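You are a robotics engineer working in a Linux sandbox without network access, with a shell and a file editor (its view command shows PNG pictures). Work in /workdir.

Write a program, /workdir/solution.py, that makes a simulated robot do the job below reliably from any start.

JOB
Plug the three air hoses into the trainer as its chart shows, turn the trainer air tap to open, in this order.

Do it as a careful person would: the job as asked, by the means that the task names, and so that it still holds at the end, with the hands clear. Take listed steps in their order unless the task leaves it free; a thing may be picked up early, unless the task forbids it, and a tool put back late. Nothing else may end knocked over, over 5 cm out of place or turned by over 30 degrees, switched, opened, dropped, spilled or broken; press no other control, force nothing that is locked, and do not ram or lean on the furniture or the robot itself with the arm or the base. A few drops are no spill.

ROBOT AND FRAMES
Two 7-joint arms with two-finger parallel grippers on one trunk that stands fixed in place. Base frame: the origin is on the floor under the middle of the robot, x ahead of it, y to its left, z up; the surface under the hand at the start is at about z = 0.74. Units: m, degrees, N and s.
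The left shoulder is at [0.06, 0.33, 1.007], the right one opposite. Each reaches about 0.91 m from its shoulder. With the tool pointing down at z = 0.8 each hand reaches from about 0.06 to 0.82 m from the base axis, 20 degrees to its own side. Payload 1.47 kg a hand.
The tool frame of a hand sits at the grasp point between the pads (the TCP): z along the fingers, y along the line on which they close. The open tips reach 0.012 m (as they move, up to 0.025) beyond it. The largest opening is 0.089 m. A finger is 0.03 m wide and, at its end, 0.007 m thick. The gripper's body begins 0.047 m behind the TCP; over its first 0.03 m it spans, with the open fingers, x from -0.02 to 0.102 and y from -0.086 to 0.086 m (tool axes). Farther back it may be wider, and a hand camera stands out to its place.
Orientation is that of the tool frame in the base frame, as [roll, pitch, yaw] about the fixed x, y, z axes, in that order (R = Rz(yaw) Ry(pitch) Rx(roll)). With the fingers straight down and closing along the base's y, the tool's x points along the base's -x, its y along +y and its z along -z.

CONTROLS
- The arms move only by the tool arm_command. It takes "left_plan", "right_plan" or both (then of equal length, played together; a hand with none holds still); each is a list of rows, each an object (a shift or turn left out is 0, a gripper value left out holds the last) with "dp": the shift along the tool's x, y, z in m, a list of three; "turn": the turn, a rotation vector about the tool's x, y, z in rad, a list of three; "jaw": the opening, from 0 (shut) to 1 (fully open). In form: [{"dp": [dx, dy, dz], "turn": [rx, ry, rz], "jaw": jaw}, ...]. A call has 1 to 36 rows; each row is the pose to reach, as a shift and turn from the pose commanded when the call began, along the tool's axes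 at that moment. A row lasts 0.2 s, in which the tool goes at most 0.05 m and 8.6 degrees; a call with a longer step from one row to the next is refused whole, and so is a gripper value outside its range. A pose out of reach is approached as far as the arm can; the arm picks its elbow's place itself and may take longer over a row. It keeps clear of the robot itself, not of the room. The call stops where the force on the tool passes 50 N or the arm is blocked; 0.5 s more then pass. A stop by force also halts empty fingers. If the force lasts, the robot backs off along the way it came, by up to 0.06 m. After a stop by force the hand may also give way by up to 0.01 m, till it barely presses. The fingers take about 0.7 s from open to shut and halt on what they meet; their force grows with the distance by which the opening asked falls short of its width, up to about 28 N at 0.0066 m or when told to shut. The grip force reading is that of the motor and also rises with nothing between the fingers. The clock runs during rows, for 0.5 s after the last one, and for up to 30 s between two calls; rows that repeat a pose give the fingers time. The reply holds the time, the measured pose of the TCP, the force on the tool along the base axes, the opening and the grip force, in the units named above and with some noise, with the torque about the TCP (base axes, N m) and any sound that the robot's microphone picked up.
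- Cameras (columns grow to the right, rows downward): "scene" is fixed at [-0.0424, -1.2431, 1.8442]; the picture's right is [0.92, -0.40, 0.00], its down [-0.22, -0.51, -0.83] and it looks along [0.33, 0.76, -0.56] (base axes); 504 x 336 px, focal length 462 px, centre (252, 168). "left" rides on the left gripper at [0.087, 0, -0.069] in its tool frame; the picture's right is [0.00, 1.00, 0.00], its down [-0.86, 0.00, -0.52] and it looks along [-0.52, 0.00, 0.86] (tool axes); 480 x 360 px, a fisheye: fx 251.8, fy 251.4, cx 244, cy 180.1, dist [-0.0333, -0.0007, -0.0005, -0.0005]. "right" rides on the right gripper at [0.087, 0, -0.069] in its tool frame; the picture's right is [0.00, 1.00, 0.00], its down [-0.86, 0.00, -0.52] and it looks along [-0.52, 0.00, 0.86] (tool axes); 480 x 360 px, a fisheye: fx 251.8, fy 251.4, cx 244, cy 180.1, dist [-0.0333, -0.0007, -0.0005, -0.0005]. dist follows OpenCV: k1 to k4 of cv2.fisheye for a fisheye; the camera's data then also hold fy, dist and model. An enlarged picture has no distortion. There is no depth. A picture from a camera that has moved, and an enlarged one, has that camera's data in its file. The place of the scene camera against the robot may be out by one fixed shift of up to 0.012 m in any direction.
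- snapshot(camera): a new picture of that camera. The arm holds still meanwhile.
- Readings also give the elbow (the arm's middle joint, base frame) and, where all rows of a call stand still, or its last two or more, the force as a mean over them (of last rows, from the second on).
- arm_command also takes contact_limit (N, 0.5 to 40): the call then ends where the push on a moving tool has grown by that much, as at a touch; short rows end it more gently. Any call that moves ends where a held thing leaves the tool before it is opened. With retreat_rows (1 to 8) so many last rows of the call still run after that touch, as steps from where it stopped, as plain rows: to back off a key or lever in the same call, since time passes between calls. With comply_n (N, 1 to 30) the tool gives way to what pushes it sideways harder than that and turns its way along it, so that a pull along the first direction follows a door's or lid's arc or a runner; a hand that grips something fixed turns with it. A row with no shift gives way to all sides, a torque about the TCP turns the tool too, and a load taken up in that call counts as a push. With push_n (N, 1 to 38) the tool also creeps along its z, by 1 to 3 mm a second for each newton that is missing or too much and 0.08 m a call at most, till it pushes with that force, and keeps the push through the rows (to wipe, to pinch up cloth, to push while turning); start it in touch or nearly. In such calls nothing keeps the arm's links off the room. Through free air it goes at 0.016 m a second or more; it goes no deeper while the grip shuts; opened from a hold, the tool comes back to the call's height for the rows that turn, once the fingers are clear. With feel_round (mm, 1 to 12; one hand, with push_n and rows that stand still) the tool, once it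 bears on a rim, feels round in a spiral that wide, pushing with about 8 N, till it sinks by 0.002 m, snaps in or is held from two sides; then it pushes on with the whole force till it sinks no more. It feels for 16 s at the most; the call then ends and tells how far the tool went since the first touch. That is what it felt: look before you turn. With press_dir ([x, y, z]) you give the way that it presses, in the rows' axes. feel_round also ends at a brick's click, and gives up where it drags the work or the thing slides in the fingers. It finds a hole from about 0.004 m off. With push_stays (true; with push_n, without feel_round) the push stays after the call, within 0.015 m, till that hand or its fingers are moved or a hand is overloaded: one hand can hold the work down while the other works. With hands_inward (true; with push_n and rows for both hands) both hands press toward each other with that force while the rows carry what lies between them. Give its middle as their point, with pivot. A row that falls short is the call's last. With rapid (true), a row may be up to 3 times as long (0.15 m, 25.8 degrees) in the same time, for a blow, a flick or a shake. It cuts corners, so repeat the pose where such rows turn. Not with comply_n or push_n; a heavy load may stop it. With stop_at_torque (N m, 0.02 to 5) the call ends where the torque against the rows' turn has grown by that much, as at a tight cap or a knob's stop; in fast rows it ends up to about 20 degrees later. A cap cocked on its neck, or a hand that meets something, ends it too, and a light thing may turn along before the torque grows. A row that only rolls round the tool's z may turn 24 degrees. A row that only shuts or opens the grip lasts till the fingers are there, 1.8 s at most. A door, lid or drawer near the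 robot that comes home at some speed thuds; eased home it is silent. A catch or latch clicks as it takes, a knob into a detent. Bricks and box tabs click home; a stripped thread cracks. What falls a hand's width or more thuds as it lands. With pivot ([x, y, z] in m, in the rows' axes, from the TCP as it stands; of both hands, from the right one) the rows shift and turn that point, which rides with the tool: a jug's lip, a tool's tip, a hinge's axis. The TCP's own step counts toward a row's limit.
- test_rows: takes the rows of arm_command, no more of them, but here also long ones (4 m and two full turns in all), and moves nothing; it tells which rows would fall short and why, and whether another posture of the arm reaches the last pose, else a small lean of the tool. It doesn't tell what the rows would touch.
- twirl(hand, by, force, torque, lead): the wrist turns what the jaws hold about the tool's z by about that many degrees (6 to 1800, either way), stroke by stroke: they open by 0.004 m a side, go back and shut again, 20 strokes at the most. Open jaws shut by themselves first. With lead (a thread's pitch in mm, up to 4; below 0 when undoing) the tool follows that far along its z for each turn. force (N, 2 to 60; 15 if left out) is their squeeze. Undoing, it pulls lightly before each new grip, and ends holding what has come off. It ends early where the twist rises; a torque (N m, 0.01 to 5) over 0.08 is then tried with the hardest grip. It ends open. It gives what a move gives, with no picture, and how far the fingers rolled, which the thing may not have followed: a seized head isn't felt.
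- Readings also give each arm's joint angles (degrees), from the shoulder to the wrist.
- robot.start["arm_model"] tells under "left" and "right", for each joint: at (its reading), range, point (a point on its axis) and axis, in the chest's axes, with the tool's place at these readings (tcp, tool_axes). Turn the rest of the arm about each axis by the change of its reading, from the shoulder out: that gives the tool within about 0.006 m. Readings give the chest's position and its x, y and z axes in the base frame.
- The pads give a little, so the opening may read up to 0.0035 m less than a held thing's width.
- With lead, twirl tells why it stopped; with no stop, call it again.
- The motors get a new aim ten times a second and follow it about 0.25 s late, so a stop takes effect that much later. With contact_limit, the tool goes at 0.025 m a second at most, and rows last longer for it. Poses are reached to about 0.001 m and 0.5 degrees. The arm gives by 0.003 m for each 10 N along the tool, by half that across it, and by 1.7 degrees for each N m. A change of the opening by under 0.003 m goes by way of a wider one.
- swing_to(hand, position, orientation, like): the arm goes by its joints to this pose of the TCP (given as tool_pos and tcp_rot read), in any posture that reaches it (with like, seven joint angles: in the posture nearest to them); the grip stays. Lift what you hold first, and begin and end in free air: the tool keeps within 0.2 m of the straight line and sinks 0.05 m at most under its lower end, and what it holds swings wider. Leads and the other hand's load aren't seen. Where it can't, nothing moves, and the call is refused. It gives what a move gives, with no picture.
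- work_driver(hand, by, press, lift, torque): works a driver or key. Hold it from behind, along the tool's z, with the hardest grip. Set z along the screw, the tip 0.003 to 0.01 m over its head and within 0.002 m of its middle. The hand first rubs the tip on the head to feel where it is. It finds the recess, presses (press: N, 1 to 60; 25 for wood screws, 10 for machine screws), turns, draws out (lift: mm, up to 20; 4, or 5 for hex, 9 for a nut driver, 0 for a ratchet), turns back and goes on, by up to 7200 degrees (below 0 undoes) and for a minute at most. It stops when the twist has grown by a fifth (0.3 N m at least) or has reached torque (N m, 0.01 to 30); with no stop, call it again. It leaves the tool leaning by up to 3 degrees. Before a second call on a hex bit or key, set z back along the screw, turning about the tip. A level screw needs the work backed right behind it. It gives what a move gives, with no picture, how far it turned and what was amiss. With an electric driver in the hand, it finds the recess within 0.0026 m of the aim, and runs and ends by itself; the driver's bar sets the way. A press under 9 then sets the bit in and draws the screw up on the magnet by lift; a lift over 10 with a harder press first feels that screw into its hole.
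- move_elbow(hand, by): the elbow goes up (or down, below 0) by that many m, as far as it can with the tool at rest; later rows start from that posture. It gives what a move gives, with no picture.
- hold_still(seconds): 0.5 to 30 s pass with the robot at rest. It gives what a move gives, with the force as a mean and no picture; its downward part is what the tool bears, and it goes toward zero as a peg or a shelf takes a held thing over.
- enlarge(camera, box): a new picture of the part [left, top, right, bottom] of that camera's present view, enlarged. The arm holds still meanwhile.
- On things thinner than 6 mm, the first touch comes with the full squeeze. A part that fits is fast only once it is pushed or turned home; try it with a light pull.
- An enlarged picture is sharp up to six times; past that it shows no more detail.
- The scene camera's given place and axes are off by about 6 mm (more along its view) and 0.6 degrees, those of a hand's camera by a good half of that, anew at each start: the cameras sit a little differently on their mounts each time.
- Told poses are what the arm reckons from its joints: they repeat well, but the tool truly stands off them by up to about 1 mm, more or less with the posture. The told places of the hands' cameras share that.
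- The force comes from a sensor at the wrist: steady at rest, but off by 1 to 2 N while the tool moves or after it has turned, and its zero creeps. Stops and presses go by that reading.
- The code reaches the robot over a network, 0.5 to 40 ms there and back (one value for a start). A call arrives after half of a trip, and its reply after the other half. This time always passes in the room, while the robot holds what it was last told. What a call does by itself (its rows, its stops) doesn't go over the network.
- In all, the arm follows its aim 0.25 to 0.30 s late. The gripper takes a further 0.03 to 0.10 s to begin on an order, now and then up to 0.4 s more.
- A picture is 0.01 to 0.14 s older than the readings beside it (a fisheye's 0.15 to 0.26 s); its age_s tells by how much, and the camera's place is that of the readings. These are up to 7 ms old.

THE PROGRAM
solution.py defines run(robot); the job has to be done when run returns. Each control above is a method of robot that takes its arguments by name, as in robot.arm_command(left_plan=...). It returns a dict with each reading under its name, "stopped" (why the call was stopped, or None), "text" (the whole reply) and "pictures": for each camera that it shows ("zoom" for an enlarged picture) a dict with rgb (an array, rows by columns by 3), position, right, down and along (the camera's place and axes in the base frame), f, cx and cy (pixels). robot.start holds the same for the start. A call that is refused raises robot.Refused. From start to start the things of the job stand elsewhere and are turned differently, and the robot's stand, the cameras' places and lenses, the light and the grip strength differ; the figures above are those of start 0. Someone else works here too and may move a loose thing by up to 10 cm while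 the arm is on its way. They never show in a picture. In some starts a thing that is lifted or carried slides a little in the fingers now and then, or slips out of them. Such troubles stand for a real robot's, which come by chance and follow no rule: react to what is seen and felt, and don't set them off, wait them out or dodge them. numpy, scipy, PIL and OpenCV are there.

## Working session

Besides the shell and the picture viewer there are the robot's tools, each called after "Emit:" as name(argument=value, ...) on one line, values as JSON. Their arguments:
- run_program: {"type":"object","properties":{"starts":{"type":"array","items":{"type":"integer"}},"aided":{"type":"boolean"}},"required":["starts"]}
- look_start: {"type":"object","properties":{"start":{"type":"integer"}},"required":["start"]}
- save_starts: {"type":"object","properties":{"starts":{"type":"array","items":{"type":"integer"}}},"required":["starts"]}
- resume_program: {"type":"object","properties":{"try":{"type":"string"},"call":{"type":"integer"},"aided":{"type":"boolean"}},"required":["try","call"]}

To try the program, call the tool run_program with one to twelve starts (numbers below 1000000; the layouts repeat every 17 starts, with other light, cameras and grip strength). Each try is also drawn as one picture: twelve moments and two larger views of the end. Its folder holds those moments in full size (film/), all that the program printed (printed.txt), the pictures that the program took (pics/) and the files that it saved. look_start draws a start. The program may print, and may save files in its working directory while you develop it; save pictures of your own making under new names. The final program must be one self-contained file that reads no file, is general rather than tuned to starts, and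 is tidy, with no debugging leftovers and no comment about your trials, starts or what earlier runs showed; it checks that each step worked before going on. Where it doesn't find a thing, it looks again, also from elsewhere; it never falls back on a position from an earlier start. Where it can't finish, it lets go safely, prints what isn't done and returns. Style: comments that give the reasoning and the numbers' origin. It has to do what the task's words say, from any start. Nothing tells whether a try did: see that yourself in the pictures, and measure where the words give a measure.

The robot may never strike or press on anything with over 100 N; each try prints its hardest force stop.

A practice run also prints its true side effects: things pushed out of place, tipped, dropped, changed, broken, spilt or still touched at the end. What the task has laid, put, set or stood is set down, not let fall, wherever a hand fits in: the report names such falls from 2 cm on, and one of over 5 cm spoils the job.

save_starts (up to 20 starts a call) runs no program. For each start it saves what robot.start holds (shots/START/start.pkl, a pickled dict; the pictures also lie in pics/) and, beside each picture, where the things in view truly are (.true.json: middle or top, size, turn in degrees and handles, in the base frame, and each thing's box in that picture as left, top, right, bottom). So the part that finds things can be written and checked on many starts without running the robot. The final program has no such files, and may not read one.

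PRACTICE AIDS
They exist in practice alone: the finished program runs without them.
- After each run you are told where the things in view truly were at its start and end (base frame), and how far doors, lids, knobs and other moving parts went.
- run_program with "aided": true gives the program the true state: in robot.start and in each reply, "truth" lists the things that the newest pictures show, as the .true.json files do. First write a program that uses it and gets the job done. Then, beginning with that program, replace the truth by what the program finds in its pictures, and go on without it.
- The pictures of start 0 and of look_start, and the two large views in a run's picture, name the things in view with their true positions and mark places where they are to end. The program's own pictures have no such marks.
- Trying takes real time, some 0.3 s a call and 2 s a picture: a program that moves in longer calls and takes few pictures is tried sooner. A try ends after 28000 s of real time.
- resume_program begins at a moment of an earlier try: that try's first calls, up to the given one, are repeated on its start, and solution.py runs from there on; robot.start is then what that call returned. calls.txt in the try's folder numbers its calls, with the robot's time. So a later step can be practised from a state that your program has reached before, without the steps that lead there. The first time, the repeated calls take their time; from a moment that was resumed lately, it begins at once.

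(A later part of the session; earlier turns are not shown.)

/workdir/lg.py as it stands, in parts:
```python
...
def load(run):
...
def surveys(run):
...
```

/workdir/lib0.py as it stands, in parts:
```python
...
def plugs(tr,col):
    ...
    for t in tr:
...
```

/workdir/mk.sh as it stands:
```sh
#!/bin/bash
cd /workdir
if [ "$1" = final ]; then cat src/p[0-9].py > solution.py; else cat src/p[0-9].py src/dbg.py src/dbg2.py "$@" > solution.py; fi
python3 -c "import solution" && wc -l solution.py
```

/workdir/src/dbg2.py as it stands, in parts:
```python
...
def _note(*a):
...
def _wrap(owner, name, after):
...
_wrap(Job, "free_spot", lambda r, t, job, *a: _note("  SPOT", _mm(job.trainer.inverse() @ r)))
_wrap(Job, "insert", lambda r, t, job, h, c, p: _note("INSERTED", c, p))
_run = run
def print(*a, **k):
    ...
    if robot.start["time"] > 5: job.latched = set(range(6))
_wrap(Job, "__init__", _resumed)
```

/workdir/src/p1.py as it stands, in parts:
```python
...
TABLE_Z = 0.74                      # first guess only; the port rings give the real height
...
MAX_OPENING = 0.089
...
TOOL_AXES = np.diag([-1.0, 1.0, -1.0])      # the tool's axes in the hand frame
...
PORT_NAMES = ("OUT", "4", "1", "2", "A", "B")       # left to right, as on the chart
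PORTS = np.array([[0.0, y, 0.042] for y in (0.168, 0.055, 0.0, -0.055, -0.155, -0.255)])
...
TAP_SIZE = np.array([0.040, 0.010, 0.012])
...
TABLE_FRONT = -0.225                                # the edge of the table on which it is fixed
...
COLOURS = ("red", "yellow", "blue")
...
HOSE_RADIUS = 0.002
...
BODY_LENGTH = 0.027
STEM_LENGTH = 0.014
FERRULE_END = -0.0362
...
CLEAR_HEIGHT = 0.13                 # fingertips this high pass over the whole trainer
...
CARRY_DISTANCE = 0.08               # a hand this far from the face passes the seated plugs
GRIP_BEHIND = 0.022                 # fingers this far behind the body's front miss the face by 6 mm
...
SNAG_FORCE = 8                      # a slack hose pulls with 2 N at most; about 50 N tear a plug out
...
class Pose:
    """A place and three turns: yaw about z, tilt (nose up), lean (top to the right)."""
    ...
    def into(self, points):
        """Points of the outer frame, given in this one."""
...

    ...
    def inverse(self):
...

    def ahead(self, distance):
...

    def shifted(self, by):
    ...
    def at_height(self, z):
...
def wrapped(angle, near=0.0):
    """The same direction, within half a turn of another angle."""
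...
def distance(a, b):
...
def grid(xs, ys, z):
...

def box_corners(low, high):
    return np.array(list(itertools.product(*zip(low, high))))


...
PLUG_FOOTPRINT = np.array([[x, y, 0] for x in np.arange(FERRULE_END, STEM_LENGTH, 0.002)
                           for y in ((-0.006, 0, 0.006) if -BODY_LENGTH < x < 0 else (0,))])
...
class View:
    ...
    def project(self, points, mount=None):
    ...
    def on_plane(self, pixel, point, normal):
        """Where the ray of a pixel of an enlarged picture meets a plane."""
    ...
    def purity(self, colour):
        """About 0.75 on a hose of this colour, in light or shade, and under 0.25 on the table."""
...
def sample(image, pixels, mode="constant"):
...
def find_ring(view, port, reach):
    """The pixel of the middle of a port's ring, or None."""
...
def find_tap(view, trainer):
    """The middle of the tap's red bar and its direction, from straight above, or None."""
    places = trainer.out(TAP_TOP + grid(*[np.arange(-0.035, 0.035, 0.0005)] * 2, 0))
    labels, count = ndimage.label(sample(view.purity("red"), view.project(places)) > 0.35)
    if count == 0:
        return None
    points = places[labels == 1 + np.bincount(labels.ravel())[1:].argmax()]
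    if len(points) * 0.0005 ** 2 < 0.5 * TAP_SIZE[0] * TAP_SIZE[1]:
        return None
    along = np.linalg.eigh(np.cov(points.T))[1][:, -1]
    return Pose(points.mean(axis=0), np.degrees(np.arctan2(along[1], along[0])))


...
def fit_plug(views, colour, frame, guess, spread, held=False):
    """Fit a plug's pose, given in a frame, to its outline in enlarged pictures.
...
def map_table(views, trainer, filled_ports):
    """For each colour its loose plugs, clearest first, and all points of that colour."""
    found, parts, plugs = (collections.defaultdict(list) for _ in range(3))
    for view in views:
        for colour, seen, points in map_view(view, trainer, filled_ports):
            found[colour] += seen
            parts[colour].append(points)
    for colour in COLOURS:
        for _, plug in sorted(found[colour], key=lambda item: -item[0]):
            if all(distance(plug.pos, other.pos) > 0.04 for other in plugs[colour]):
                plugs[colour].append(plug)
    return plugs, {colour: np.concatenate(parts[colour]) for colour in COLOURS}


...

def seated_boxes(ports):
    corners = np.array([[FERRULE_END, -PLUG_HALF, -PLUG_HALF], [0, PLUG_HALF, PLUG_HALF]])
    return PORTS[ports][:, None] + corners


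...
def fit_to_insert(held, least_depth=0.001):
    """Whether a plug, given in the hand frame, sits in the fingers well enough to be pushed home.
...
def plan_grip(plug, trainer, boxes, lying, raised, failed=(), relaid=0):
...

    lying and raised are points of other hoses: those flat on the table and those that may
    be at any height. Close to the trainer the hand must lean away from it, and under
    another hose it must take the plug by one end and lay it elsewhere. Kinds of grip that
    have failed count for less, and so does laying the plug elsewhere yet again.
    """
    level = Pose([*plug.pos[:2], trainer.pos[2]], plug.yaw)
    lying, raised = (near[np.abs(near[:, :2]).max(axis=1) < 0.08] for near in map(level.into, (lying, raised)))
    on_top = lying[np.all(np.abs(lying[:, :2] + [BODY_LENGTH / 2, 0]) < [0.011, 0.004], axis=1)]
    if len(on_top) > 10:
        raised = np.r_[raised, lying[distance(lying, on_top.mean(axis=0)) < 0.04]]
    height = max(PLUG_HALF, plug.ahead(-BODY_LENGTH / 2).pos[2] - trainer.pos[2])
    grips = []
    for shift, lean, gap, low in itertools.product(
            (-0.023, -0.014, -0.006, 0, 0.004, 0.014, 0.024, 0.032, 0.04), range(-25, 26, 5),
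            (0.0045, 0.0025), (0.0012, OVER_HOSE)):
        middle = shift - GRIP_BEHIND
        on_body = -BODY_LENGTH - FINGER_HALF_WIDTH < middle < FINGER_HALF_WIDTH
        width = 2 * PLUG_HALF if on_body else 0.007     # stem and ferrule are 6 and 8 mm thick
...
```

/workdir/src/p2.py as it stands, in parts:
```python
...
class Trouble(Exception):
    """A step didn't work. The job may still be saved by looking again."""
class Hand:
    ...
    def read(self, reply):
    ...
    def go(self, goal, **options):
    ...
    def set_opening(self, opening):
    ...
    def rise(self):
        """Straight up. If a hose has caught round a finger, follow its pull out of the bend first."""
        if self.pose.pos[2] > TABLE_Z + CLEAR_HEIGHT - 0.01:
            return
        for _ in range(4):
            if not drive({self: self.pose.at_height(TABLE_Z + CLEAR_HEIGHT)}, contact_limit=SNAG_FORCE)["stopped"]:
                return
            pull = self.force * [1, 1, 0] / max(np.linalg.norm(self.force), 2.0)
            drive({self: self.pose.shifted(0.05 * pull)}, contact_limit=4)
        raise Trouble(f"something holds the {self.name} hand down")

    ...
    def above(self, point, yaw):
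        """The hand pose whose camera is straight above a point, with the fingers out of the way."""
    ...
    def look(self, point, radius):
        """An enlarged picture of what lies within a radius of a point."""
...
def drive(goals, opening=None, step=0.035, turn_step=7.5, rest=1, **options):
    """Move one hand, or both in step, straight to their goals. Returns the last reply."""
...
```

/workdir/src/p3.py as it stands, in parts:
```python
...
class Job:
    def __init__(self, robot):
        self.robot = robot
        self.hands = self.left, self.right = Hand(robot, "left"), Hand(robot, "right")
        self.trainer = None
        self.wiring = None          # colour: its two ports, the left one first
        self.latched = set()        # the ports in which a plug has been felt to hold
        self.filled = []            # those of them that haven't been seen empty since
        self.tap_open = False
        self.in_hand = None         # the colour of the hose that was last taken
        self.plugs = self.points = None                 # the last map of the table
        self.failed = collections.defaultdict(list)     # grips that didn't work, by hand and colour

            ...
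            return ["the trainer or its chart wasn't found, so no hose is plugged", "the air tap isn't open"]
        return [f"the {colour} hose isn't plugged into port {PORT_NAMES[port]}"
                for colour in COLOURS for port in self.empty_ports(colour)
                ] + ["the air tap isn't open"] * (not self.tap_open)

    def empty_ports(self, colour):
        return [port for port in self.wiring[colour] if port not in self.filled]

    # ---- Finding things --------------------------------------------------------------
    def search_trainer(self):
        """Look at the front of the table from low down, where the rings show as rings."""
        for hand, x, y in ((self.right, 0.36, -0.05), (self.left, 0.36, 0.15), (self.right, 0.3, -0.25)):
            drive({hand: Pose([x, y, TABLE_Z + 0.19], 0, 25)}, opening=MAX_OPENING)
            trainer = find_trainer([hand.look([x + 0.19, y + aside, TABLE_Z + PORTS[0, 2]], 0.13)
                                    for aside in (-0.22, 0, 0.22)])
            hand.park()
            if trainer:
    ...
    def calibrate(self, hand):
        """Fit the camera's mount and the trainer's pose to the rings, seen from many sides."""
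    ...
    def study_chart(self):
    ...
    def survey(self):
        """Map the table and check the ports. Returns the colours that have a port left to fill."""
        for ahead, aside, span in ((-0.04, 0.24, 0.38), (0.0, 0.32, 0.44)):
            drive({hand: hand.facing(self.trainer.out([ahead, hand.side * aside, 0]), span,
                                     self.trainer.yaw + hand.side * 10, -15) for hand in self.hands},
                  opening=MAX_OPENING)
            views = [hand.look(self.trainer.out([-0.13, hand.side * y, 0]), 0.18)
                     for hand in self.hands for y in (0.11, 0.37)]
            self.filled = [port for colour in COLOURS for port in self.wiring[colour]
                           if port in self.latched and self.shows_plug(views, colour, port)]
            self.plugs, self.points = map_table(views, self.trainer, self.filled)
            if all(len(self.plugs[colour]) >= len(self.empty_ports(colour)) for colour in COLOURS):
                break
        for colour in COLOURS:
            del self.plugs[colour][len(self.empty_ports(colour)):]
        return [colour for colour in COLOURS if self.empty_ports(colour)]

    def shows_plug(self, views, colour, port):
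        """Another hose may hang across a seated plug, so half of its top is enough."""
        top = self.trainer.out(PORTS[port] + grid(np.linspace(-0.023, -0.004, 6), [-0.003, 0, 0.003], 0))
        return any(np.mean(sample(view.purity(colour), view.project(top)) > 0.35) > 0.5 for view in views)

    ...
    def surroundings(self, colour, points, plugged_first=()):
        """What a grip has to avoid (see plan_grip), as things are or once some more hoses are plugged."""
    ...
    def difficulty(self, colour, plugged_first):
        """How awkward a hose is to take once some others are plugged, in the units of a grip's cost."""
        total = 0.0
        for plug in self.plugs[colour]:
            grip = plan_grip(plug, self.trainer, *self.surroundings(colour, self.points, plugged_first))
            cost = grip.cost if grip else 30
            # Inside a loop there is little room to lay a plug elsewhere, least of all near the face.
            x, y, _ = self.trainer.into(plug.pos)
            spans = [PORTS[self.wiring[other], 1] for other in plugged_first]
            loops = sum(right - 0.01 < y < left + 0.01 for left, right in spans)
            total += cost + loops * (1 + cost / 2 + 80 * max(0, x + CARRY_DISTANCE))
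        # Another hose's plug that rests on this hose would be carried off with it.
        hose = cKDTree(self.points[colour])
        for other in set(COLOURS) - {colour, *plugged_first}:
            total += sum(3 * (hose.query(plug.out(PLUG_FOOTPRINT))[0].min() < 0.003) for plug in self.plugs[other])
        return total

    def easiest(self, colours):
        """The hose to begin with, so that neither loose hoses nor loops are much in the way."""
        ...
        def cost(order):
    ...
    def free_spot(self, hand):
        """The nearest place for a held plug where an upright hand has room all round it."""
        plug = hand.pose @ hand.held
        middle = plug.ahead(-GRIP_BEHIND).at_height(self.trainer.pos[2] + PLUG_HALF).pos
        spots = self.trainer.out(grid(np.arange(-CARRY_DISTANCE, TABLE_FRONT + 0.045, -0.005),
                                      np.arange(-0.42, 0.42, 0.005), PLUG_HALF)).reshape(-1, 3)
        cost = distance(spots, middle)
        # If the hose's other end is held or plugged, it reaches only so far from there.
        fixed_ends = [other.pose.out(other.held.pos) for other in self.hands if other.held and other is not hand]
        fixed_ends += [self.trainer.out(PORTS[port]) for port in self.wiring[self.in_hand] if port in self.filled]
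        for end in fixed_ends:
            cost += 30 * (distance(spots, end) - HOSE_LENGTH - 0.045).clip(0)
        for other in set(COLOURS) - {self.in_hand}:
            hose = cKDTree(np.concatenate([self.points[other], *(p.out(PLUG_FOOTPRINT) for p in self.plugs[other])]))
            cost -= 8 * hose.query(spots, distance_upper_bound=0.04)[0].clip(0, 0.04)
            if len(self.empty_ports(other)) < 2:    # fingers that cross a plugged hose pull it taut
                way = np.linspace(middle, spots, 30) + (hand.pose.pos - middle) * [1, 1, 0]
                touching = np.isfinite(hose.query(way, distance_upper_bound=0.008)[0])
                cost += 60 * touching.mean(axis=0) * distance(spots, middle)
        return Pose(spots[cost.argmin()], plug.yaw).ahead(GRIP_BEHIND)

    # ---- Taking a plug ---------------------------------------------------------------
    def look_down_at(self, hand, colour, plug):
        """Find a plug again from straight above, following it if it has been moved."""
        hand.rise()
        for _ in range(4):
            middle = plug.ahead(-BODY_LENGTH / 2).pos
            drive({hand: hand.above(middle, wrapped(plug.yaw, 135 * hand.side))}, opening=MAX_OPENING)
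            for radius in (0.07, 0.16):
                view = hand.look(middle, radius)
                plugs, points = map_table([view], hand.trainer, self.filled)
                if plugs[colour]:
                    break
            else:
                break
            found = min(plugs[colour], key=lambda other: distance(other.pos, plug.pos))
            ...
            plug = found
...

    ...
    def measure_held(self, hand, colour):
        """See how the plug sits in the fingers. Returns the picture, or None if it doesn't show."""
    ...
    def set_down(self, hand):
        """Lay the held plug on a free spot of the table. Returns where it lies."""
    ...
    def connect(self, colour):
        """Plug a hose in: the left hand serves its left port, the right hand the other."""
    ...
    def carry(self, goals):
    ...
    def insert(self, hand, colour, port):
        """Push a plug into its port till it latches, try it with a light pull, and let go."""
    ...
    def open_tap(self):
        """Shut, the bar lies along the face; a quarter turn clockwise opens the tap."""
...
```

View /workdir/v/a.png

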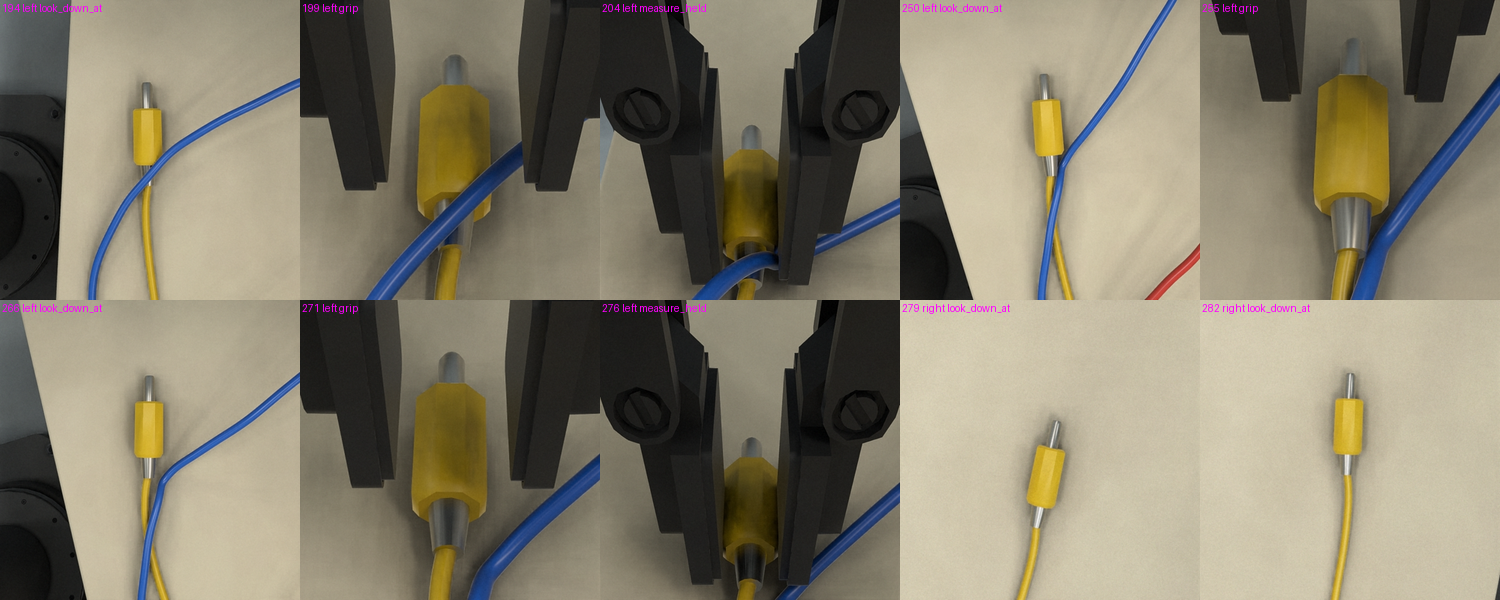

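```bash
cd /workdir && python3 - <<'E'
def rep(s,a,b):
    assert s.count(a)==1,(s.count(a),a)
    return s.replace(a,b)
p=open('src/p1.py').read()
p=rep(p,'''    on_top = lying[np.all(np.abs(lying[:, :2] + [BODY_LENGTH / 2, 0]) < [0.011, 0.004], axis=1)]
    if len(on_top) > 10:
''','''    # A hose that shows on the plug's middle line lies on top of it, so the fingers can't pass over it.
    on_top = lying[(lying[:, 0] > FERRULE_END - 0.002) & (lying[:, 0] < 0) & (np.abs(lying[:, 1]) < 0.002)]
    if len(on_top) > 6:
''')
open('src/p1.py','w').write(p)
p=open('src/p3.py').read()
a=p.index('        for other in set(COLOURS) - {self.in_hand}:');b=p.index('        return Pose(spots[cost.argmin()]')
p=p[:a]+'''        # The fingers can close over a hose that lies flat, but need room beside anything higher.
        _, lying, raised = self.surroundings(self.in_hand, self.points)
        cost -= 3 * room(spots, lying, 0.03) + 8 * room(spots, raised, 0.04)
        # Fingers that cross a plugged hose on their way pull it taut.
        way = np.linspace(middle, spots, 30) + (hand.pose.pos - middle) * [1, 1, 0]
        for other in set(COLOURS) - {self.in_hand}:
            if len(self.empty_ports(other)) < 2:
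                touching = room(way, self.points[other], 0.008) < 0.008
                cost += 60 * touching.mean(axis=0) * distance(spots, middle)
'''+p[b:]
p=rep(p,'''        hose = cKDTree(self.points[colour])
        for other in set(COLOURS) - {colour, *plugged_first}:
            total += sum(3 * (hose.query(plug.out(PLUG_FOOTPRINT))[0].min() < 0.003) for plug in self.plugs[other])
''','''        for other in set(COLOURS) - {colour, *plugged_first}:
            for plug in self.plugs[other]:
                total += 3 * (room(plug.out(PLUG_FOOTPRINT), self.points[colour], 0.01).min() < 0.003)
''')
open('src/p3.py','w').write(p)
p=open('src/p1.py').read()
p=rep(p,'''def seated_boxes(ports):''','''def room(places, points, enough):
    """How far each place is from the nearest of the points, up to what is enough."""
    return cKDTree(points).query(places, distance_upper_bound=enough)[0].clip(0, enough)


def seated_boxes(ports):''')
open('src/p1.py','w').write(p)
E
cat > t.py <<'E'
from lg import *
print(room(np.zeros((2,3)),np.empty((0,3)),0.03))
# on-top counts in every overhead look
for run in sorted(glob.glob('runs/014_*'))+['runs/011_start114','runs/011_start115','runs/011_start112']:
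    run=run[5:]
    L=open(f'runs/{run}/notes.txt').read().split('\n')
    ins=[(int(l.split()[0]),int(l.split()[-1])) for l in L if 'INSERTED' in l]
    fits={int(l.split()[0]):(l.split()[4],eval(l[l.index('['):l.index(']')+1])) for l in L if ' fit 1 ' in l and 'held' not in l}
    out=[]
    for v in load(run):
        if v.n in fits and v.tag=='look_down_at':
            c,val=fits[v.n];plug=Pose(np.array(val[:3])/1e3,val[3])
            _,pts=map_table([v],v.hand.trainer,[p for k,p in ins if k<v.n])
            q=plug.into(np.concatenate([pts[o] for o in COLOURS if o!=c]))
            m=(q[:,0]>FERRULE_END-0.002)&(q[:,0]<0)
            near=np.sum(m&(abs(q[:,1])<0.008))
            if near: out.append((v.n,int(np.sum(m&(abs(q[:,1])<0.002))),int(near)))
    print(run,out)
E
python3 t.py
```

```text
[0.03 0.03]
014_start109 []
014_start116 []
014_start117 []
014_start118 []
014_start119 []
014_start122 [(194, 0, 42)]
014_start123 []
014_start124 [(193, 0, 42)]
014_start129 [(74, 0, 8), (194, 24, 70), (250, 0, 38), (266, 0, 4)]
014_start130 [(87, 0, 40)]
014_start131 []
014_start132 [(165, 1, 41)]
011_start114 [(304, 25, 94)]
011_start115 [(223, 0, 31), (239, 1, 36), (255, 0, 35), (307, 0, 34)]
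011_start112 [(146, 0, 7), (205, 32, 111)]
```

```bash
cd /workdir && sed -n '125,420p' src/p3.py; awk 'length>112{print FILENAME": "FNR": "length}' src/p*.py | tr '\n' ' '
```

```text
        lying, raised, ports = [np.empty((0, 3))], [np.empty((0, 3))], list(self.filled)
        for other in set(COLOURS) - {colour}:
            hose = points[other]
            if other in plugged_first:
                hose = self.trainer.out(loop_points(self.wiring[other]))
                ports += self.wiring[other]
            else:
                raised += [end.out(PLUG_FOOTPRINT) for end in self.plugs[other]]
            # A hose leaves its port level and takes about 0.16 m to come down to the table.
            aloft = (self.trainer.into(hose)[:, 0] > -0.16) & any(port in ports for port in self.wiring[other])
            lying.append(hose[~aloft])
            raised.append(hose[aloft])
        return np.r_[TRAINER_BOXES, seated_boxes(ports)], np.concatenate(lying), np.concatenate(raised)

    def difficulty(self, colour, plugged_first):
        """How awkward a hose is to take once some others are plugged, in the units of a grip's cost."""
        total = 0.0
        for plug in self.plugs[colour]:
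            grip = plan_grip(plug, self.trainer, *self.surroundings(colour, self.points, plugged_first))
            cost = grip.cost if grip else 30
            # Inside a loop there is little room to lay a plug elsewhere, least of all near the face.
            x, y, _ = self.trainer.into(plug.pos)
            spans = [PORTS[self.wiring[other], 1] for other in plugged_first]
            loops = sum(right - 0.01 < y < left + 0.01 for left, right in spans)
            total += cost + loops * (1 + cost / 2 + 80 * max(0, x + CARRY_DISTANCE))
        # Another hose's plug that rests on this hose would be carried off with it.
        for other in set(COLOURS) - {colour, *plugged_first}:
            for plug in self.plugs[other]:
                total += 3 * (room(plug.out(PLUG_FOOTPRINT), self.points[colour], 0.01).min() < 0.003)
        return total

    def easiest(self, colours):
        """The hose to begin with, so that neither loose hoses nor loops are much in the way."""
        colours = [colour for colour in colours if len(self.plugs[colour]) == len(self.empty_ports(colour))]
        if not colours:
            raise Trouble("a loose plug isn't to be seen")
        difficulty = functools.cache(self.difficulty)

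        def cost(order):
            # A hose that is half plugged comes first, unless it keeps giving trouble.
            setbacks = sum(len(self.failed[hand.name, order[0]]) for hand in self.hands)
            return (sum(difficulty(colour, frozenset(order[:i])) for i, colour in enumerate(order))
                    + 4 * setbacks + 6 * len(self.plugs[order[0]]))

        return min(itertools.permutations(colours), key=cost)[0]

    def free_spot(self, hand):
        """The nearest place for a held plug where an upright hand has room all round it."""
        plug = hand.pose @ hand.held
        middle = plug.ahead(-GRIP_BEHIND).at_height(self.trainer.pos[2] + PLUG_HALF).pos
        spots = self.trainer.out(grid(np.arange(-CARRY_DISTANCE, TABLE_FRONT + 0.045, -0.005),
                                      np.arange(-0.42, 0.42, 0.005), PLUG_HALF)).reshape(-1, 3)
        cost = distance(spots, middle)
        # If the hose's other end is held or plugged, it reaches only so far from there.
        fixed_ends = [other.pose.out(other.held.pos) for other in self.hands if other.held and other is not hand]
        fixed_ends += [self.trainer.out(PORTS[port]) for port in self.wiring[self.in_hand] if port in self.filled]
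        for end in fixed_ends:
            cost += 30 * (distance(spots, end) - HOSE_LENGTH - 0.045).clip(0)
        # The fingers can close over a hose that lies flat, but need room beside anything higher.
        _, lying, raised = self.surroundings(self.in_hand, self.points)
        cost -= 3 * room(spots, lying, 0.03) + 8 * room(spots, raised, 0.04)
        # Fingers that cross a plugged hose on their way pull it taut.
        way = np.linspace(middle, spots, 30) + (hand.pose.pos - middle) * [1, 1, 0]
        for other in set(COLOURS) - {self.in_hand}:
            if len(self.empty_ports(other)) < 2:
                touching = room(way, self.points[other], 0.008) < 0.008
                cost += 60 * touching.mean(axis=0) * distance(spots, middle)
        return Pose(spots[cost.argmin()], plug.yaw).ahead(GRIP_BEHIND)

    # ---- Taking a plug ---------------------------------------------------------------
    def look_down_at(self, hand, colour, plug):
        """Find a plug again from straight above, following it if it has been moved."""
        hand.rise()
        for _ in range(4):
            middle = plug.ahead(-BODY_LENGTH / 2).pos
            drive({hand: hand.above(middle, wrapped(plug.yaw, 135 * hand.side))}, opening=MAX_OPENING)
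            for radius in (0.07, 0.16):
                view = hand.look(middle, radius)
                plugs, points = map_table([view], hand.trainer, self.filled)
                if plugs[colour]:
                    break
            else:
                break
            found = min(plugs[colour], key=lambda other: distance(other.pos, plug.pos))
            if radius < 0.1 and distance(found.pos, plug.pos) < 0.02:
                return view, Pose(found.pos, wrapped(found.yaw, hand.pose.yaw)), points
            plug = found
        raise Trouble(f"a {colour} plug is no longer where it was")

    def grip(self, hand, colour, plug, relaid):
        """Measure a plug and close the fingers on it. Returns whether it is ready to insert."""
        overhead, plug, points = self.look_down_at(hand, colour, plug)
        failed, views = self.failed[hand.name, colour], [overhead]

        def measure(spread):
            found, quality = fit_plug(views, colour, Pose([0, 0, 0]), plug, spread)
            grip = plan_grip(found, hand.trainer, *self.surroundings(colour, points), failed, relaid)
            if quality < 0.35 or grip is None:
                failed.append(None)
                raise Trouble(f"a {colour} plug can't be made out or reached")
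            return found, grip

        plug, grip = measure([0.005, 0.005, 0.0005, 10, 1, 3])
        hand.go(grip.pose @ Pose([0, 0, CLEAR_HEIGHT]), opening=grip.opening)
        hand.go(grip.pose @ Pose([0, 0, 0.06]))
        drive({hand: grip.pose @ Pose([0, 0, 0.02])}, contact_limit=5)
        # A second picture, from close behind, gives the height and tilt.
        views.append(hand.look(plug.ahead(-BODY_LENGTH / 2).pos, 0.03))
        plug, grip = measure([0.003, 0.003, 0.003, 5, 8, 5])
        failed.append(grip.kind)
        drive({hand: grip.pose @ Pose([0, 0, 0.018])}, opening=grip.opening, contact_limit=5)
        if drive({hand: grip.pose}, step=0.003, contact_limit=4)["stopped"]:
            drive({hand: hand.pose @ Pose([0, 0, 0.001])})
        expected = hand.pose.inverse() @ plug
        if expected.pos[2] < -0.003:
            raise Trouble(f"the {hand.name} hand meets something above a {colour} plug")
        hand.set_opening(0)
        if hand.opening < grip.width - 0.004:
            raise Trouble(f"the {hand.name} hand has missed a {colour} plug")
        if hand.opening > 2 * PLUG_HALF + 0.0025:
            raise Trouble(f"the {hand.name} hand has caught something along with a {colour} plug")
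        hand.held = Pose(expected.pos * [1, 0, 1], 0, expected.tilt)
        ready = fit_to_insert(hand.held) and self.measure_held(hand, colour) and fit_to_insert(hand.held)
        failed.pop()
        return ready

    def measure_held(self, hand, colour):
        """See how the plug sits in the fingers. Returns the picture, or None if it doesn't show."""
        view = hand.look(hand.pose.out([0.015, 0, 0.011]), 0.034)
        if hand.opening > 0.01:
            held, quality = fit_plug([view], colour, hand.pose, hand.held,
                                     [0.002, 0.001, 0.002, 1, 8, 3], held=True)
            if quality > 0.4:
                hand.held = Pose(held.pos, held.yaw, held.tilt)
                return view
        return None

    def lift(self, hand, height):
        """Raise a plug's axis to a height, along the fingers, which may lean."""
        now = hand.pose.pos[2] + hand.held.pos[2] - hand.trainer.pos[2]
        return hand.pose @ Pose([0, 0, max(0.0, height - now)])

    def set_down(self, hand):
        """Lay the held plug on a free spot of the table. Returns where it lies."""
        goal = self.free_spot(hand) @ Pose([-hand.held.pos[0], 0, -min(hand.held.pos[2], 0.005)])
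        drive({hand: self.lift(hand, 0.025)}, contact_limit=SNAG_FORCE)
        start = hand.pose
        if drive({hand: goal.at_height(start.pos[2])}, step=0.004, contact_limit=SNAG_FORCE)["stopped"]:
            # A hose has come taut. Half of the way back it is slack again.
            drive({hand: Pose.of((start.values + hand.pose.values) / 2)}, contact_limit=SNAG_FORCE)
            goal = hand.pose.at_height(goal.pos[2])
        drive({hand: goal}, step=0.004, contact_limit=4)
        plug, hand.held = hand.pose @ hand.held, None
        hand.set_opening(hand.opening + 0.011)
        return plug

    def take(self, hand, colour, plug):
        """Get a plug into the fingers, ready to insert. An awkward one is first laid elsewhere."""
        for relaid in range(4):
            if self.grip(hand, colour, plug, relaid):
                return
            plug = self.set_down(hand)
        raise Trouble(f"a {colour} plug can't be taken squarely")

    # ---- Plugging --------------------------------------------------------------------
    def connect(self, colour):
        """Plug a hose in: the left hand serves its left port, the right hand the other."""
        hands, ports = self.hands, self.empty_ports(colour)
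        plugs = sorted(self.plugs[colour], key=lambda plug: -plug.pos[1])
        # A single plug, or one of two that leave no room for two grippers, is for the nearer hand.
        if distance(plugs[0].pos, plugs[-1].pos) < 0.25:
            hands = [self.left if (plugs[0].pos + self.trainer.out(PORTS[ports[0]]))[1] > 0 else self.right]
        ports, plugs = dict(zip(hands, ports)), dict(zip(hands, plugs))
        grips = {hand: plan_grip(plug, self.trainer, *self.surroundings(colour, self.points))
                 for hand, plug in plugs.items()}
        self.in_hand = colour
        for hand in self.hands:
            hand.park()
        # The more awkward plug comes first, while the other end is still free to follow it.
        for hand in sorted(ports, key=lambda hand: -grips[hand].cost if grips[hand] else -np.inf):
            self.take(hand, colour, plugs[hand])
        self.carry({hand: self.lift(hand, CARRY_HEIGHT) for hand in ports})
        self.carry({hand: self.carrying(hand, *hand.trainer.into(hand.pose.pos)[:2] - [0, 0.01 * hand.side],
                                        hand.pose.yaw) for hand in ports})
        for hand, port in ports.items():
            goals = {hand: self.carrying(hand, 0, PORTS[port, 1], 0)}
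            if hand is self.left and self.right in ports:
                # 0.3 m apart the hands are clear of each other and the hose hangs slack.
                goals[self.right] = self.carrying(self.right, -0.1, PORTS[port, 1] - 0.3, -30)
            self.carry(goals)
            self.insert(hand, colour, port)
            hand.park()

    def carrying(self, hand, x, y, yaw):
        return hand.trainer @ Pose([min(x, -CARRY_DISTANCE), y, CARRY_HEIGHT - hand.held.pos[2]], yaw)

    def carry(self, goals):
        try:
            travel(goals, step=0.015, contact_limit=SNAG_FORCE)
        finally:
            for hand in self.hands:
                if hand.held and hand.opening < 0.01:
                    raise Trouble(f"the plug has slipped out of the {hand.name} hand")

    def insert(self, hand, colour, port):
        """Push a plug into its port till it latches, try it with a light pull, and let go."""
        socket = hand.trainer @ Pose(PORTS[port])
        for force in (18, 22, 26):      # the latch takes 12 to 15 N
            self.carry({hand: socket.ahead(-0.04) @ hand.held.inverse()})
            view = self.measure_held(hand, colour)
            # In the air the plug settles by up to a millimetre, which does no harm.
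            if view is None or not fit_to_insert(hand.held, least_depth=-0.0007):
                raise Trouble(f"the {colour} plug has slid in the fingers")
            pixel = find_ring(view, socket, 0.003)
            if pixel is not None:
                socket = Pose(view.on_plane(pixel, socket.pos, socket.rot[:, 0]), socket.yaw)
            self.carry({hand: socket.ahead(-STEM_LENGTH - 0.003) @ hand.held.inverse()})
            way = TOOL_AXES @ hand.held.rot[:, 0]
            reply = drive({hand: hand.pose}, rest=11, push_n=force, press_dir=way.tolist(), feel_round=4)
            short = -socket.into(hand.pose.out(hand.held.pos))[0]
            latched = "snap" in str(reply.get("heard")) or short < 0.0015
            if latched and drive({hand: hand.pose.shifted(-0.01 * socket.rot[:, 0])},
                                 step=0.001, contact_limit=5)["stopped"]:
                hand.held = None
                hand.set_opening(0.028)
                self.latched.add(port)
                self.filled.append(port)
                return
        raise Trouble(f"the {colour} plug doesn't latch in port {PORT_NAMES[port]}")

    # ---- The tap ---------------------------------------------------------------------
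    def open_tap(self):
        """Shut, the bar lies along the face; a quarter turn clockwise opens the tap."""
        hand, trainer = self.left, self.left.trainer
        self.right.park()
        hand.park()
        top = trainer.out(TAP_TOP)
        for yaw in (90, 75, 105, 90):
            drive({hand: hand.above(top, trainer.yaw + yaw).at_height(top[2] + 0.07)}, opening=MAX_OPENING)
            bar = find_tap(hand.look(top, 0.04), trainer)
            if bar is None:
                continue
            to_turn = (bar.yaw - trainer.yaw + 45) % 180 - 45
            if to_turn < 4:
                self.tap_open = True
                return
            # The fingertips stay 3 mm above the bar's foot.
            hold = Pose([*bar.pos[:2], top[2] - TAP_SIZE[2] + 0.003], trainer.yaw + to_turn)
            hand.go(hold.at_height(top[2] + 0.015), opening=0.028)
            drive({hand: hold}, step=0.004, contact_limit=5)
            hand.set_opening(0)
            drive({hand: Pose(hand.pose.pos, trainer.yaw - 0.5)}, turn_step=5, stop_at_torque=0.8)
            hand.set_opening(0.028)
            hand.go(hand.pose.at_height(top[2] + 0.04))
        raise Trouble("the air tap isn't seen to be open")

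    def let_go(self):
        """Lay down whatever is held and take the hands out of the way."""
        for hand in self.hands:
            hand.settle()
            if hand.opening < 0.003:
                hand.held = None
            if hand.held is None and hand.opening < 0.022:
                hand.set_opening(hand.opening + 0.008)
        for hand in self.hands:
            if hand.held:
                self.set_down(hand)
        for hand in self.hands:
            hand.park()


def run(robot):
    job = Job(robot)
    for _ in range(12):
        try:
            job.work()
            break
        except (Trouble, robot.Refused) as trouble:
            print(f"Looking again: {trouble}.")
        finally:
            with contextlib.suppress(Trouble, robot.Refused):
                job.let_go()
    for step in job.left_undone():
        print(f"Not done: {step}.")
src/p2.py: 56: 115 src/p3.py: 179: 113 src/p3.py: 180: 114 
```

```bash
cd /workdir && cat > t.py <<'E'
from lg import *
W={'blue':[0,2],'red':[1,4],'yellow':[3,5]}
R=collections.defaultdict(list)
for run in sorted(glob.glob('runs/01[14]_*')):
    run=run[5:]
    ins=[(int(l.split()[0]),int(l.split()[-1])) for l in open(f'runs/{run}/notes.txt') if 'INSERTED' in l]
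    for S in surveys(run):
        if run.endswith('114') and S[0].n>300: continue
        f=[p for k,p in ins if k<S[0].n];tr=S[-1].hand.trainer
        for c in COLOURS:
            P=[v.purity(c) for v in S]
            for port in W[c]:
              for name,xs in (('a',np.linspace(-0.023,-0.004,6)),('b',np.linspace(-0.025,-0.010,6))):
                top=tr.out(PORTS[port]+grid(xs,[-0.003,0,0.003],0))
                R[name,port,port in f].append(max(np.mean(sample(p,v.project(top))>0.35) for p,v in zip(P,S)))
for k in sorted(R):print(k,len(R[k]),np.sort(R[k])[:4].round(2) if k[2] else np.sort(R[k])[-6:].round(2))
E
python3 t.py
```

```text
('a', 0, False) 49 [0. 0. 0. 0. 0. 0.]
('a', 0, True) 53 [1. 1. 1. 1.]
('a', 1, False) 41 [0. 0. 0. 0. 0. 0.]
('a', 1, True) 61 [1. 1. 1. 1.]
('a', 2, False) 49 [0.11 0.11 0.17 0.17 0.17 0.17]
('a', 2, True) 53 [1. 1. 1. 1.]
('a', 3, False) 65 [0. 0. 0. 0. 0. 0.]
('a', 3, True) 37 [1. 1. 1. 1.]
('a', 4, False) 45 [0. 0. 0. 0. 0. 0.]
('a', 4, True) 57 [1. 1. 1. 1.]
('a', 5, False) 65 [0. 0. 0. 0. 0. 0.]
('a', 5, True) 37 [1. 1. 1. 1.]
('b', 0, False) 49 [0. 0. 0. 0. 0. 0.]
('b', 0, True) 53 [1. 1. 1. 1.]
('b', 1, False) 41 [0. 0. 0. 0. 0. 0.]
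('b', 1, True) 61 [1. 1. 1. 1.]
('b', 2, False) 49 [0. 0. 0. 0. 0. 0.]
('b', 2, True) 53 [1. 1. 1. 1.]
('b', 3, False) 65 [0. 0. 0. 0. 0. 0.]
('b', 3, True) 37 [1. 1. 1. 1.]
('b', 4, False) 45 [0. 0. 0. 0. 0. 0.]
('b', 4, True) 57 [1. 1. 1. 1.]
('b', 5, False) 65 [0. 0. 0. 0. 0. 0.]
('b', 5, True) 37 [1. 1. 1. 1.]
```

```bash
cd /workdir && python3 - <<'E'
def rep(s,a,b):
    assert s.count(a)==1,(s.count(a),a)
    return s.replace(a,b)
p=open('src/p1.py').read()
p=rep(p,'''    if len(points) * 0.0005 ** 2 < 0.5 * TAP_SIZE[0] * TAP_SIZE[1]:
        return None
    along = np.linalg.eigh(np.cov(points.T))[1][:, -1]
    return Pose(points.mean(axis=0), np.degrees(np.arctan2(along[1], along[0])))
''','''    return line_through(points) if len(points) * 0.0005 ** 2 > 0.5 * TAP_SIZE[0] * TAP_SIZE[1] else None
''')
p=rep(p,'''def box_corners(low, high):''','''def line_through(points):
    """The middle of a longish patch, turned along it one way or the other."""
    along = np.linalg.eigh(np.cov(points.T))[1][:, -1]
    return Pose(points.mean(axis=0), np.degrees(np.arctan2(along[1], along[0])))


def box_corners(low, high):''')
open('src/p1.py','w').write(p)

p=open('src/p2.py').read()
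p=rep(p,'''            if not drive({self: self.pose.at_height(TABLE_Z + CLEAR_HEIGHT)}, contact_limit=SNAG_FORCE)["stopped"]:
''','''            high = self.pose.at_height(TABLE_Z + CLEAR_HEIGHT)
            if not drive({self: high}, contact_limit=SNAG_FORCE)["stopped"]:
''')
open('src/p2.py','w').write(p)

p=open('src/p3.py').read()
a=p.index('        self.latched = set()');b=p.index('    # ---- Finding things')
p=p[:a]+'''        self.filled = []            # the ports that show a plug
        self.latched = set()        # those of them in which it has been felt to hold
        self.tap_open = False
        self.in_hand = None         # the colour of the hose that was last taken
        self.plugs = self.points = None                 # the last map of the table
        self.failed = collections.defaultdict(list)     # grips that didn't work, by hand and colour

    def work(self):
        """Do whatever is still to do."""
        self.park()
        self.trainer = self.trainer or self.search_trainer()
        for hand in self.hands:
            if hand.trainer is None:
                self.calibrate(hand)
        self.wiring = self.wiring or self.study_chart()
        self.survey()
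        while len(self.latched) < len(PORTS):
            self.next_step()
            self.survey()
        self.open_tap()

    def next_step(self):
        """Make sure of a doubtful plug, or else plug in a hose, or else fetch a missing end."""
        doubtful = [(colour, port) for colour, port in self.unproven() if port in self.filled]
        loose = [colour for colour in COLOURS if self.empty_ports(colour)]
        in_sight = [colour for colour in loose if len(self.plugs[colour]) == len(self.empty_ports(colour))]
        self.park()
        if doubtful:
            self.reseat(*doubtful[0])
        elif in_sight:
            self.connect(self.easiest(in_sight))
        else:
            hose = self.points[loose[0]]
            if len(hose) == 0:
                raise Trouble(f"the {loose[0]} hose isn't to be seen")
            # An end that shows from nowhere most likely hangs over the table's edge.
            self.tug(loose[0], hose[self.trainer.into(hose)[:, 0].argmin()])

    def left_undone(self):
        if self.wiring is None:
            steps = ["the trainer or its chart wasn't found, so no hose is plugged"]
        else:
            steps = [f"the {colour} hose isn't fast in port {PORT_NAMES[port]}"
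                     for colour, port in self.unproven()]
        return steps if self.tap_open else [*steps, "the air tap isn't open"]

    def unproven(self):
        return [(colour, port) for colour in COLOURS for port in self.wiring[colour] if port not in self.latched]

    def empty_ports(self, colour):
        return [port for port in self.wiring[colour] if port not in self.filled]

    def nearer_hand(self, *places):
        return self.left if np.mean(places, axis=0)[1] > 0 else self.right

    def park(self):
        for hand in self.hands:
            hand.park()

'''+p[b:]
p=rep(p,'''"""Map the table and check the ports. Returns the colours that have a port left to fill."""''','''"""Map the table and check the ports, from a second place too if a plug is missing."""''')
p=rep(p,"if port in self.latched and self.shows_plug(views, colour, port)]","if self.shows_plug(views, colour, port)]")
p=rep(p,'''        for colour in COLOURS:
            del self.plugs[colour][len(self.empty_ports(colour)):]
        return [colour for colour in COLOURS if self.empty_ports(colour)]
''','''        self.latched &= set(self.filled)
        for colour in COLOURS:
            del self.plugs[colour][len(self.empty_ports(colour)):]
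''')
p=rep(p,"np.linspace(-0.023, -0.004, 6)","np.linspace(-0.025, -0.01, 6)")
p=rep(p,'''        colours = [colour for colour in colours if len(self.plugs[colour]) == len(self.empty_ports(colour))]
        if not colours:
            raise Trouble("a loose plug isn't to be seen")
''','')
p=rep(p,'''        fixed_ends = [other.pose.out(other.held.pos) for other in self.hands if other.held and other is not hand]
        fixed_ends += [self.trainer.out(PORTS[port]) for port in self.wiring[self.in_hand] if port in self.filled]
        for end in fixed_ends:
''','''        ends = [other.pose.out(other.held.pos) for other in self.hands if other.held and other is not hand]
        ends += [self.trainer.out(PORTS[port]) for port in self.wiring[self.in_hand] if port in self.filled]
        for end in ends:
''')
p=rep(p,'''    # ---- Plugging ---''','''    def tug(self, colour, end):
        """Draw an end that can't be seen or gripped toward the open table by its hose."""
        others = np.concatenate(self.surroundings(colour, self.points)[1:])

        def nearest_hold(hose):
            x = self.trainer.into(hose)[:, 0]
            hose = hose[(x > TABLE_FRONT + 0.015) & (x < -0.07) & (distance(hose, end) > 0.055)
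                        & (room(hose, others, 0.03) > 0.025)]
            for point in hose[np.argsort(distance(hose, end))]:
                stretch = hose[distance(hose, point) < 0.025]
                if len(stretch) > 60:       # 15 mm of hose tell its direction
                    line = line_through(stretch)
                    return Pose([*line.pos[:2], self.trainer.pos[2] + 0.001], line.yaw)
            raise Trouble(f"an end of the {colour} hose is out of reach")

        hold = nearest_hold(self.points[colour])
        hand = self.nearer_hand(hold.pos)
        # Of the two ways to stand along the hose, take the one nearer to facing outward.
        drive({hand: hand.above(hold.pos, wrapped(2 * hold.yaw, 100 * hand.side) / 2)}, opening=MAX_OPENING)
        hold = nearest_hold(map_table([hand.look(hold.pos, 0.05)], hand.trainer, self.filled)[1][colour])
        hold = Pose(hold.pos, wrapped(2 * hold.yaw, 2 * hand.pose.yaw) / 2)
        hand.go(hold.at_height(TABLE_Z + CLEAR_HEIGHT), opening=0.02)
        drive({hand: hold}, step=0.004, contact_limit=4)
        hand.set_opening(0)
        if hand.opening < HOSE_RADIUS / 2:
            raise Trouble(f"the {hand.name} hand has missed the {colour} hose")
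        x, y, _ = self.trainer.into(hold.pos + 0.12 * (hold.pos - end) / distance(hold.pos, end))
        goal = Pose(self.trainer.out([np.clip(x, -0.15, -CARRY_DISTANCE), y, 0.03]), hold.yaw)
        drive({hand: hold.at_height(goal.pos[2])}, contact_limit=SNAG_FORCE)
        drive({hand: goal}, step=0.004, contact_limit=SNAG_FORCE)
        drive({hand: hand.pose.at_height(hold.pos[2] + 0.002)}, step=0.004, contact_limit=4)
        hand.set_opening(0.02)
        hand.park()

    # ---- Plugging ---''')
p=rep(p,'''            hands = [self.left if (plugs[0].pos + self.trainer.out(PORTS[ports[0]]))[1] > 0 else self.right]
        ports, plugs = dict(zip(hands, ports)), dict(zip(hands, plugs))
''','''            hands = [self.nearer_hand(plugs[0].pos, self.trainer.out(PORTS[ports[0]]))]
        ports, plugs = dict(zip(hands, ports)), dict(zip(hands, plugs))
        for hand, plug in plugs.items():
            if len(self.failed[hand.name, colour]) >= 3:
                self.failed[hand.name, colour].clear()
                self.tug(colour, plug.pos)
                return
''')
p=rep(p,'''        self.in_hand = colour
        for hand in self.hands:
            hand.park()
''','''        self.in_hand = colour
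''')
a=p.index('    def insert(');b=p.index('    # ---- The tap')
p=p[:a]+'''    def insert(self, hand, colour, port):
        """Line the held plug up with its port by sight and push it home."""
        socket = hand.trainer @ Pose(PORTS[port])
        for force in (18, 22, 26):      # the latch takes 12 to 15 N
            self.carry({hand: socket.ahead(-0.04) @ hand.held.inverse()})
            view = self.measure_held(hand, colour)
            # In the air the plug settles by up to a millimetre, which does no harm.
            if view is None or not fit_to_insert(hand.held, least_depth=-0.0007):
                raise Trouble(f"the {colour} plug has slid in the fingers")
            pixel = find_ring(view, socket, 0.003)
            if pixel is not None:
                socket = Pose(view.on_plane(pixel, socket.pos, socket.rot[:, 0]), socket.yaw)
            self.carry({hand: socket.ahead(-STEM_LENGTH - 0.003) @ hand.held.inverse()})
            if self.push_home(hand, port, force):
                self.filled.append(port)
                return
        raise Trouble(f"the {colour} plug doesn't latch in port {PORT_NAMES[port]}")

    def push_home(self, hand, port, force):
        """Push till the plug latches and try it with a light pull. Lets go only if it holds."""
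        socket = hand.trainer @ Pose(PORTS[port])
        way = TOOL_AXES @ hand.held.rot[:, 0]
        reply = drive({hand: hand.pose}, rest=11, push_n=force, press_dir=way.tolist(), feel_round=4)
        short = -socket.into(hand.pose.out(hand.held.pos))[0]
        if "snap" not in str(reply.get("heard")) and short > 0.0015:
            return False
        reply = drive({hand: hand.pose.shifted(-0.01 * socket.rot[:, 0])}, step=0.001, contact_limit=5)
        if not reply["stopped"] or hand.opening < 0.01:
            return False
        hand.held = None
        hand.set_opening(0.028)
        self.latched.add(port)
        return True

    def reseat(self, colour, port):
        """Take hold of a plug that was left in its port without proof, and push it home."""
        hand = self.nearer_hand(self.trainer.out(PORTS[port]))
        guess = (hand.trainer @ Pose(PORTS[port])).ahead(-0.005)
        held = Pose([GRIP_BEHIND, 0, 0.005])
        hand.go((guess @ held.inverse()).at_height(TABLE_Z + CLEAR_HEIGHT), opening=MAX_OPENING)
        plug, quality = fit_plug([hand.look(guess.ahead(-BODY_LENGTH / 2).pos, 0.04)], colour,
                                 Pose([0, 0, 0]), guess, [0.006, 0.001, 0.0005, 3, 3, 3])
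        if quality < 0.35:
            raise Trouble(f"the plug in port {PORT_NAMES[port]} can't be made out")
        hold = Pose(plug.pos, guess.yaw) @ held.inverse()
        hand.set_opening(0.024)
        hand.go(hold, contact_limit=5)
        hand.set_opening(0)
        if hand.opening < 0.01:
            raise Trouble(f"the {hand.name} hand has missed the plug in port {PORT_NAMES[port]}")
        self.in_hand, hand.held = colour, held
        if not self.push_home(hand, port, 22):
            self.filled.remove(port)
            self.insert(hand, colour, port)
        hand.park()

'''+p[b:]
p=rep(p,'''        self.right.park()
        hand.park()
        top =''','''        self.park()
        top =''')
p=rep(p,'''                self.set_down(hand)
        for hand in self.hands:
            hand.park()
''','''                self.set_down(hand)
        self.park()
''')
open('src/p3.py','w').write(p)
p=open('src/dbg2.py').read()
p+='''_wrap(Job, "reseat", lambda r, t, job, c, p: _note("RESEATED", c, p))
_wrap(Job, "tug", lambda r, t, job, c, e: _note("TUGGED", c, job.trainer.into(e).round(3)))
'''
open('src/dbg2.py','w').write(p)
E
./mk.sh; sed -n '376,380p' runs/011_start114/calls.txt
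```

```text
1277 solution.py
376 544.0 s hold_still
377 544.0 s enlarge
378 545.1 s hold_still
379 545.1 s enlarge
380 546.2 s hold_still
```

```bash
cd /workdir && python3 - <<'E'
p=open('src/dbg2.py').read()
p=p.replace('_wrap(Job, "__init__", _resumed)\n','')
open('src/dbg2.py','w').write(p)
open('src/x4.py','w').write('_wrap(Job, "__init__", _resumed)\n')
E
./mk.sh
```

```text
1276 solution.py
```

Emit:
resume_program(try="011_start114", call=376)

```text
start 114: the program ran to its end; ended at 1080 s after 363 calls; force stops 1, the hardest at 57 N; side effects: none; picture: runs/015_start114/film.png
truly, at the start (base frame, m): blue air hose middle [0.565, 0.174, 0.743]; blue hose plug middle [0.57, 0.413, 0.747], turned -1.0 degrees; blue hose plug middle [0.559, -0.065, 0.747], turned -1.0 degrees; red air hose middle [0.515, 0.055, 0.743]; red hose plug middle [0.539, 0.293, 0.747], turned -6.0 degrees; red hose plug middle [0.488, -0.182, 0.747], turned -6.0 degrees; yellow air hose middle [0.46, -0.077, 0.743]; yellow hose plug middle [0.434, 0.161, 0.747], turned 6.0 degrees; yellow hose plug middle [0.483, -0.315, 0.747], turned 6.0 degrees; trainer air tap middle [0.626, 0.225, 0.828], turned to -0.0 degrees (shut 0.0, open 90.0)
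truly, at the end (base frame, m): blue air hose middle [0.453, 0.116, 0.757]; blue hose plug middle [0.574, 0.188, 0.782], turned -90.0 degrees; blue hose plug middle [0.567, 0.02, 0.781], turned 90.0 degrees; red air hose middle [0.456, -0.026, 0.759]; red hose plug middle [0.574, 0.075, 0.782], turned -90.0 degrees; red hose plug middle [0.574, -0.135, 0.782], turned 90.0 degrees; yellow air hose middle [0.39, -0.203, 0.695]; yellow hose plug middle [0.34, -0.187, 0.496], turned 68.0 degrees; yellow hose plug middle [0.572, -0.235, 0.782], turned 90.0 degrees; trainer air tap middle [0.626, 0.225, 0.828], turned to -0.0 degrees (shut 0.0, open 90.0); gauge needle middle [0.581, 0.25, 0.783], turned to -0.0 degrees (shut 0.0, open 243.0); blue valve middle [0.433, -0.658, 0.771], turned -90.0 degrees; order parts tray middle [0.318, 0.76, 0.904], turned -90.0 degrees; red valve middle [0.537, -0.658, 0.771], turned -90.0 degrees; blue valve middle [0.433, -0.708, 0.771], turned -90.0 degrees
truly, parts that move: trainer air tap turns from 0 (shut) to 90 (open) degrees: -0 at the start, -0 to -0 on the way, -0 at the end; gauge needle turns from 0 (shut) to 243 (open) degrees: -0 at the start, -0 to -0 on the way, -0 at the end
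Looking again: the trainer isn't to be seen.
Looking again: the trainer isn't to be seen.
Looking again: the trainer isn't to be seen.
Looking again: the trainer isn't to be seen.
Looking again: the trainer isn't to be seen.
Looking again: the trainer isn't to be seen.
Looking again: the trainer isn't to be seen.
Looking again: the trainer isn't to be seen.
Looking again: the trainer isn't to be seen.
Looking again: the trainer isn't to be seen.
Looking again: the trainer isn't to be seen.
Looking again: the trainer isn't to be seen.
Not done: the trainer or its chart wasn't found, so no hose is plugged.
Not done: the air tap isn't open.
```

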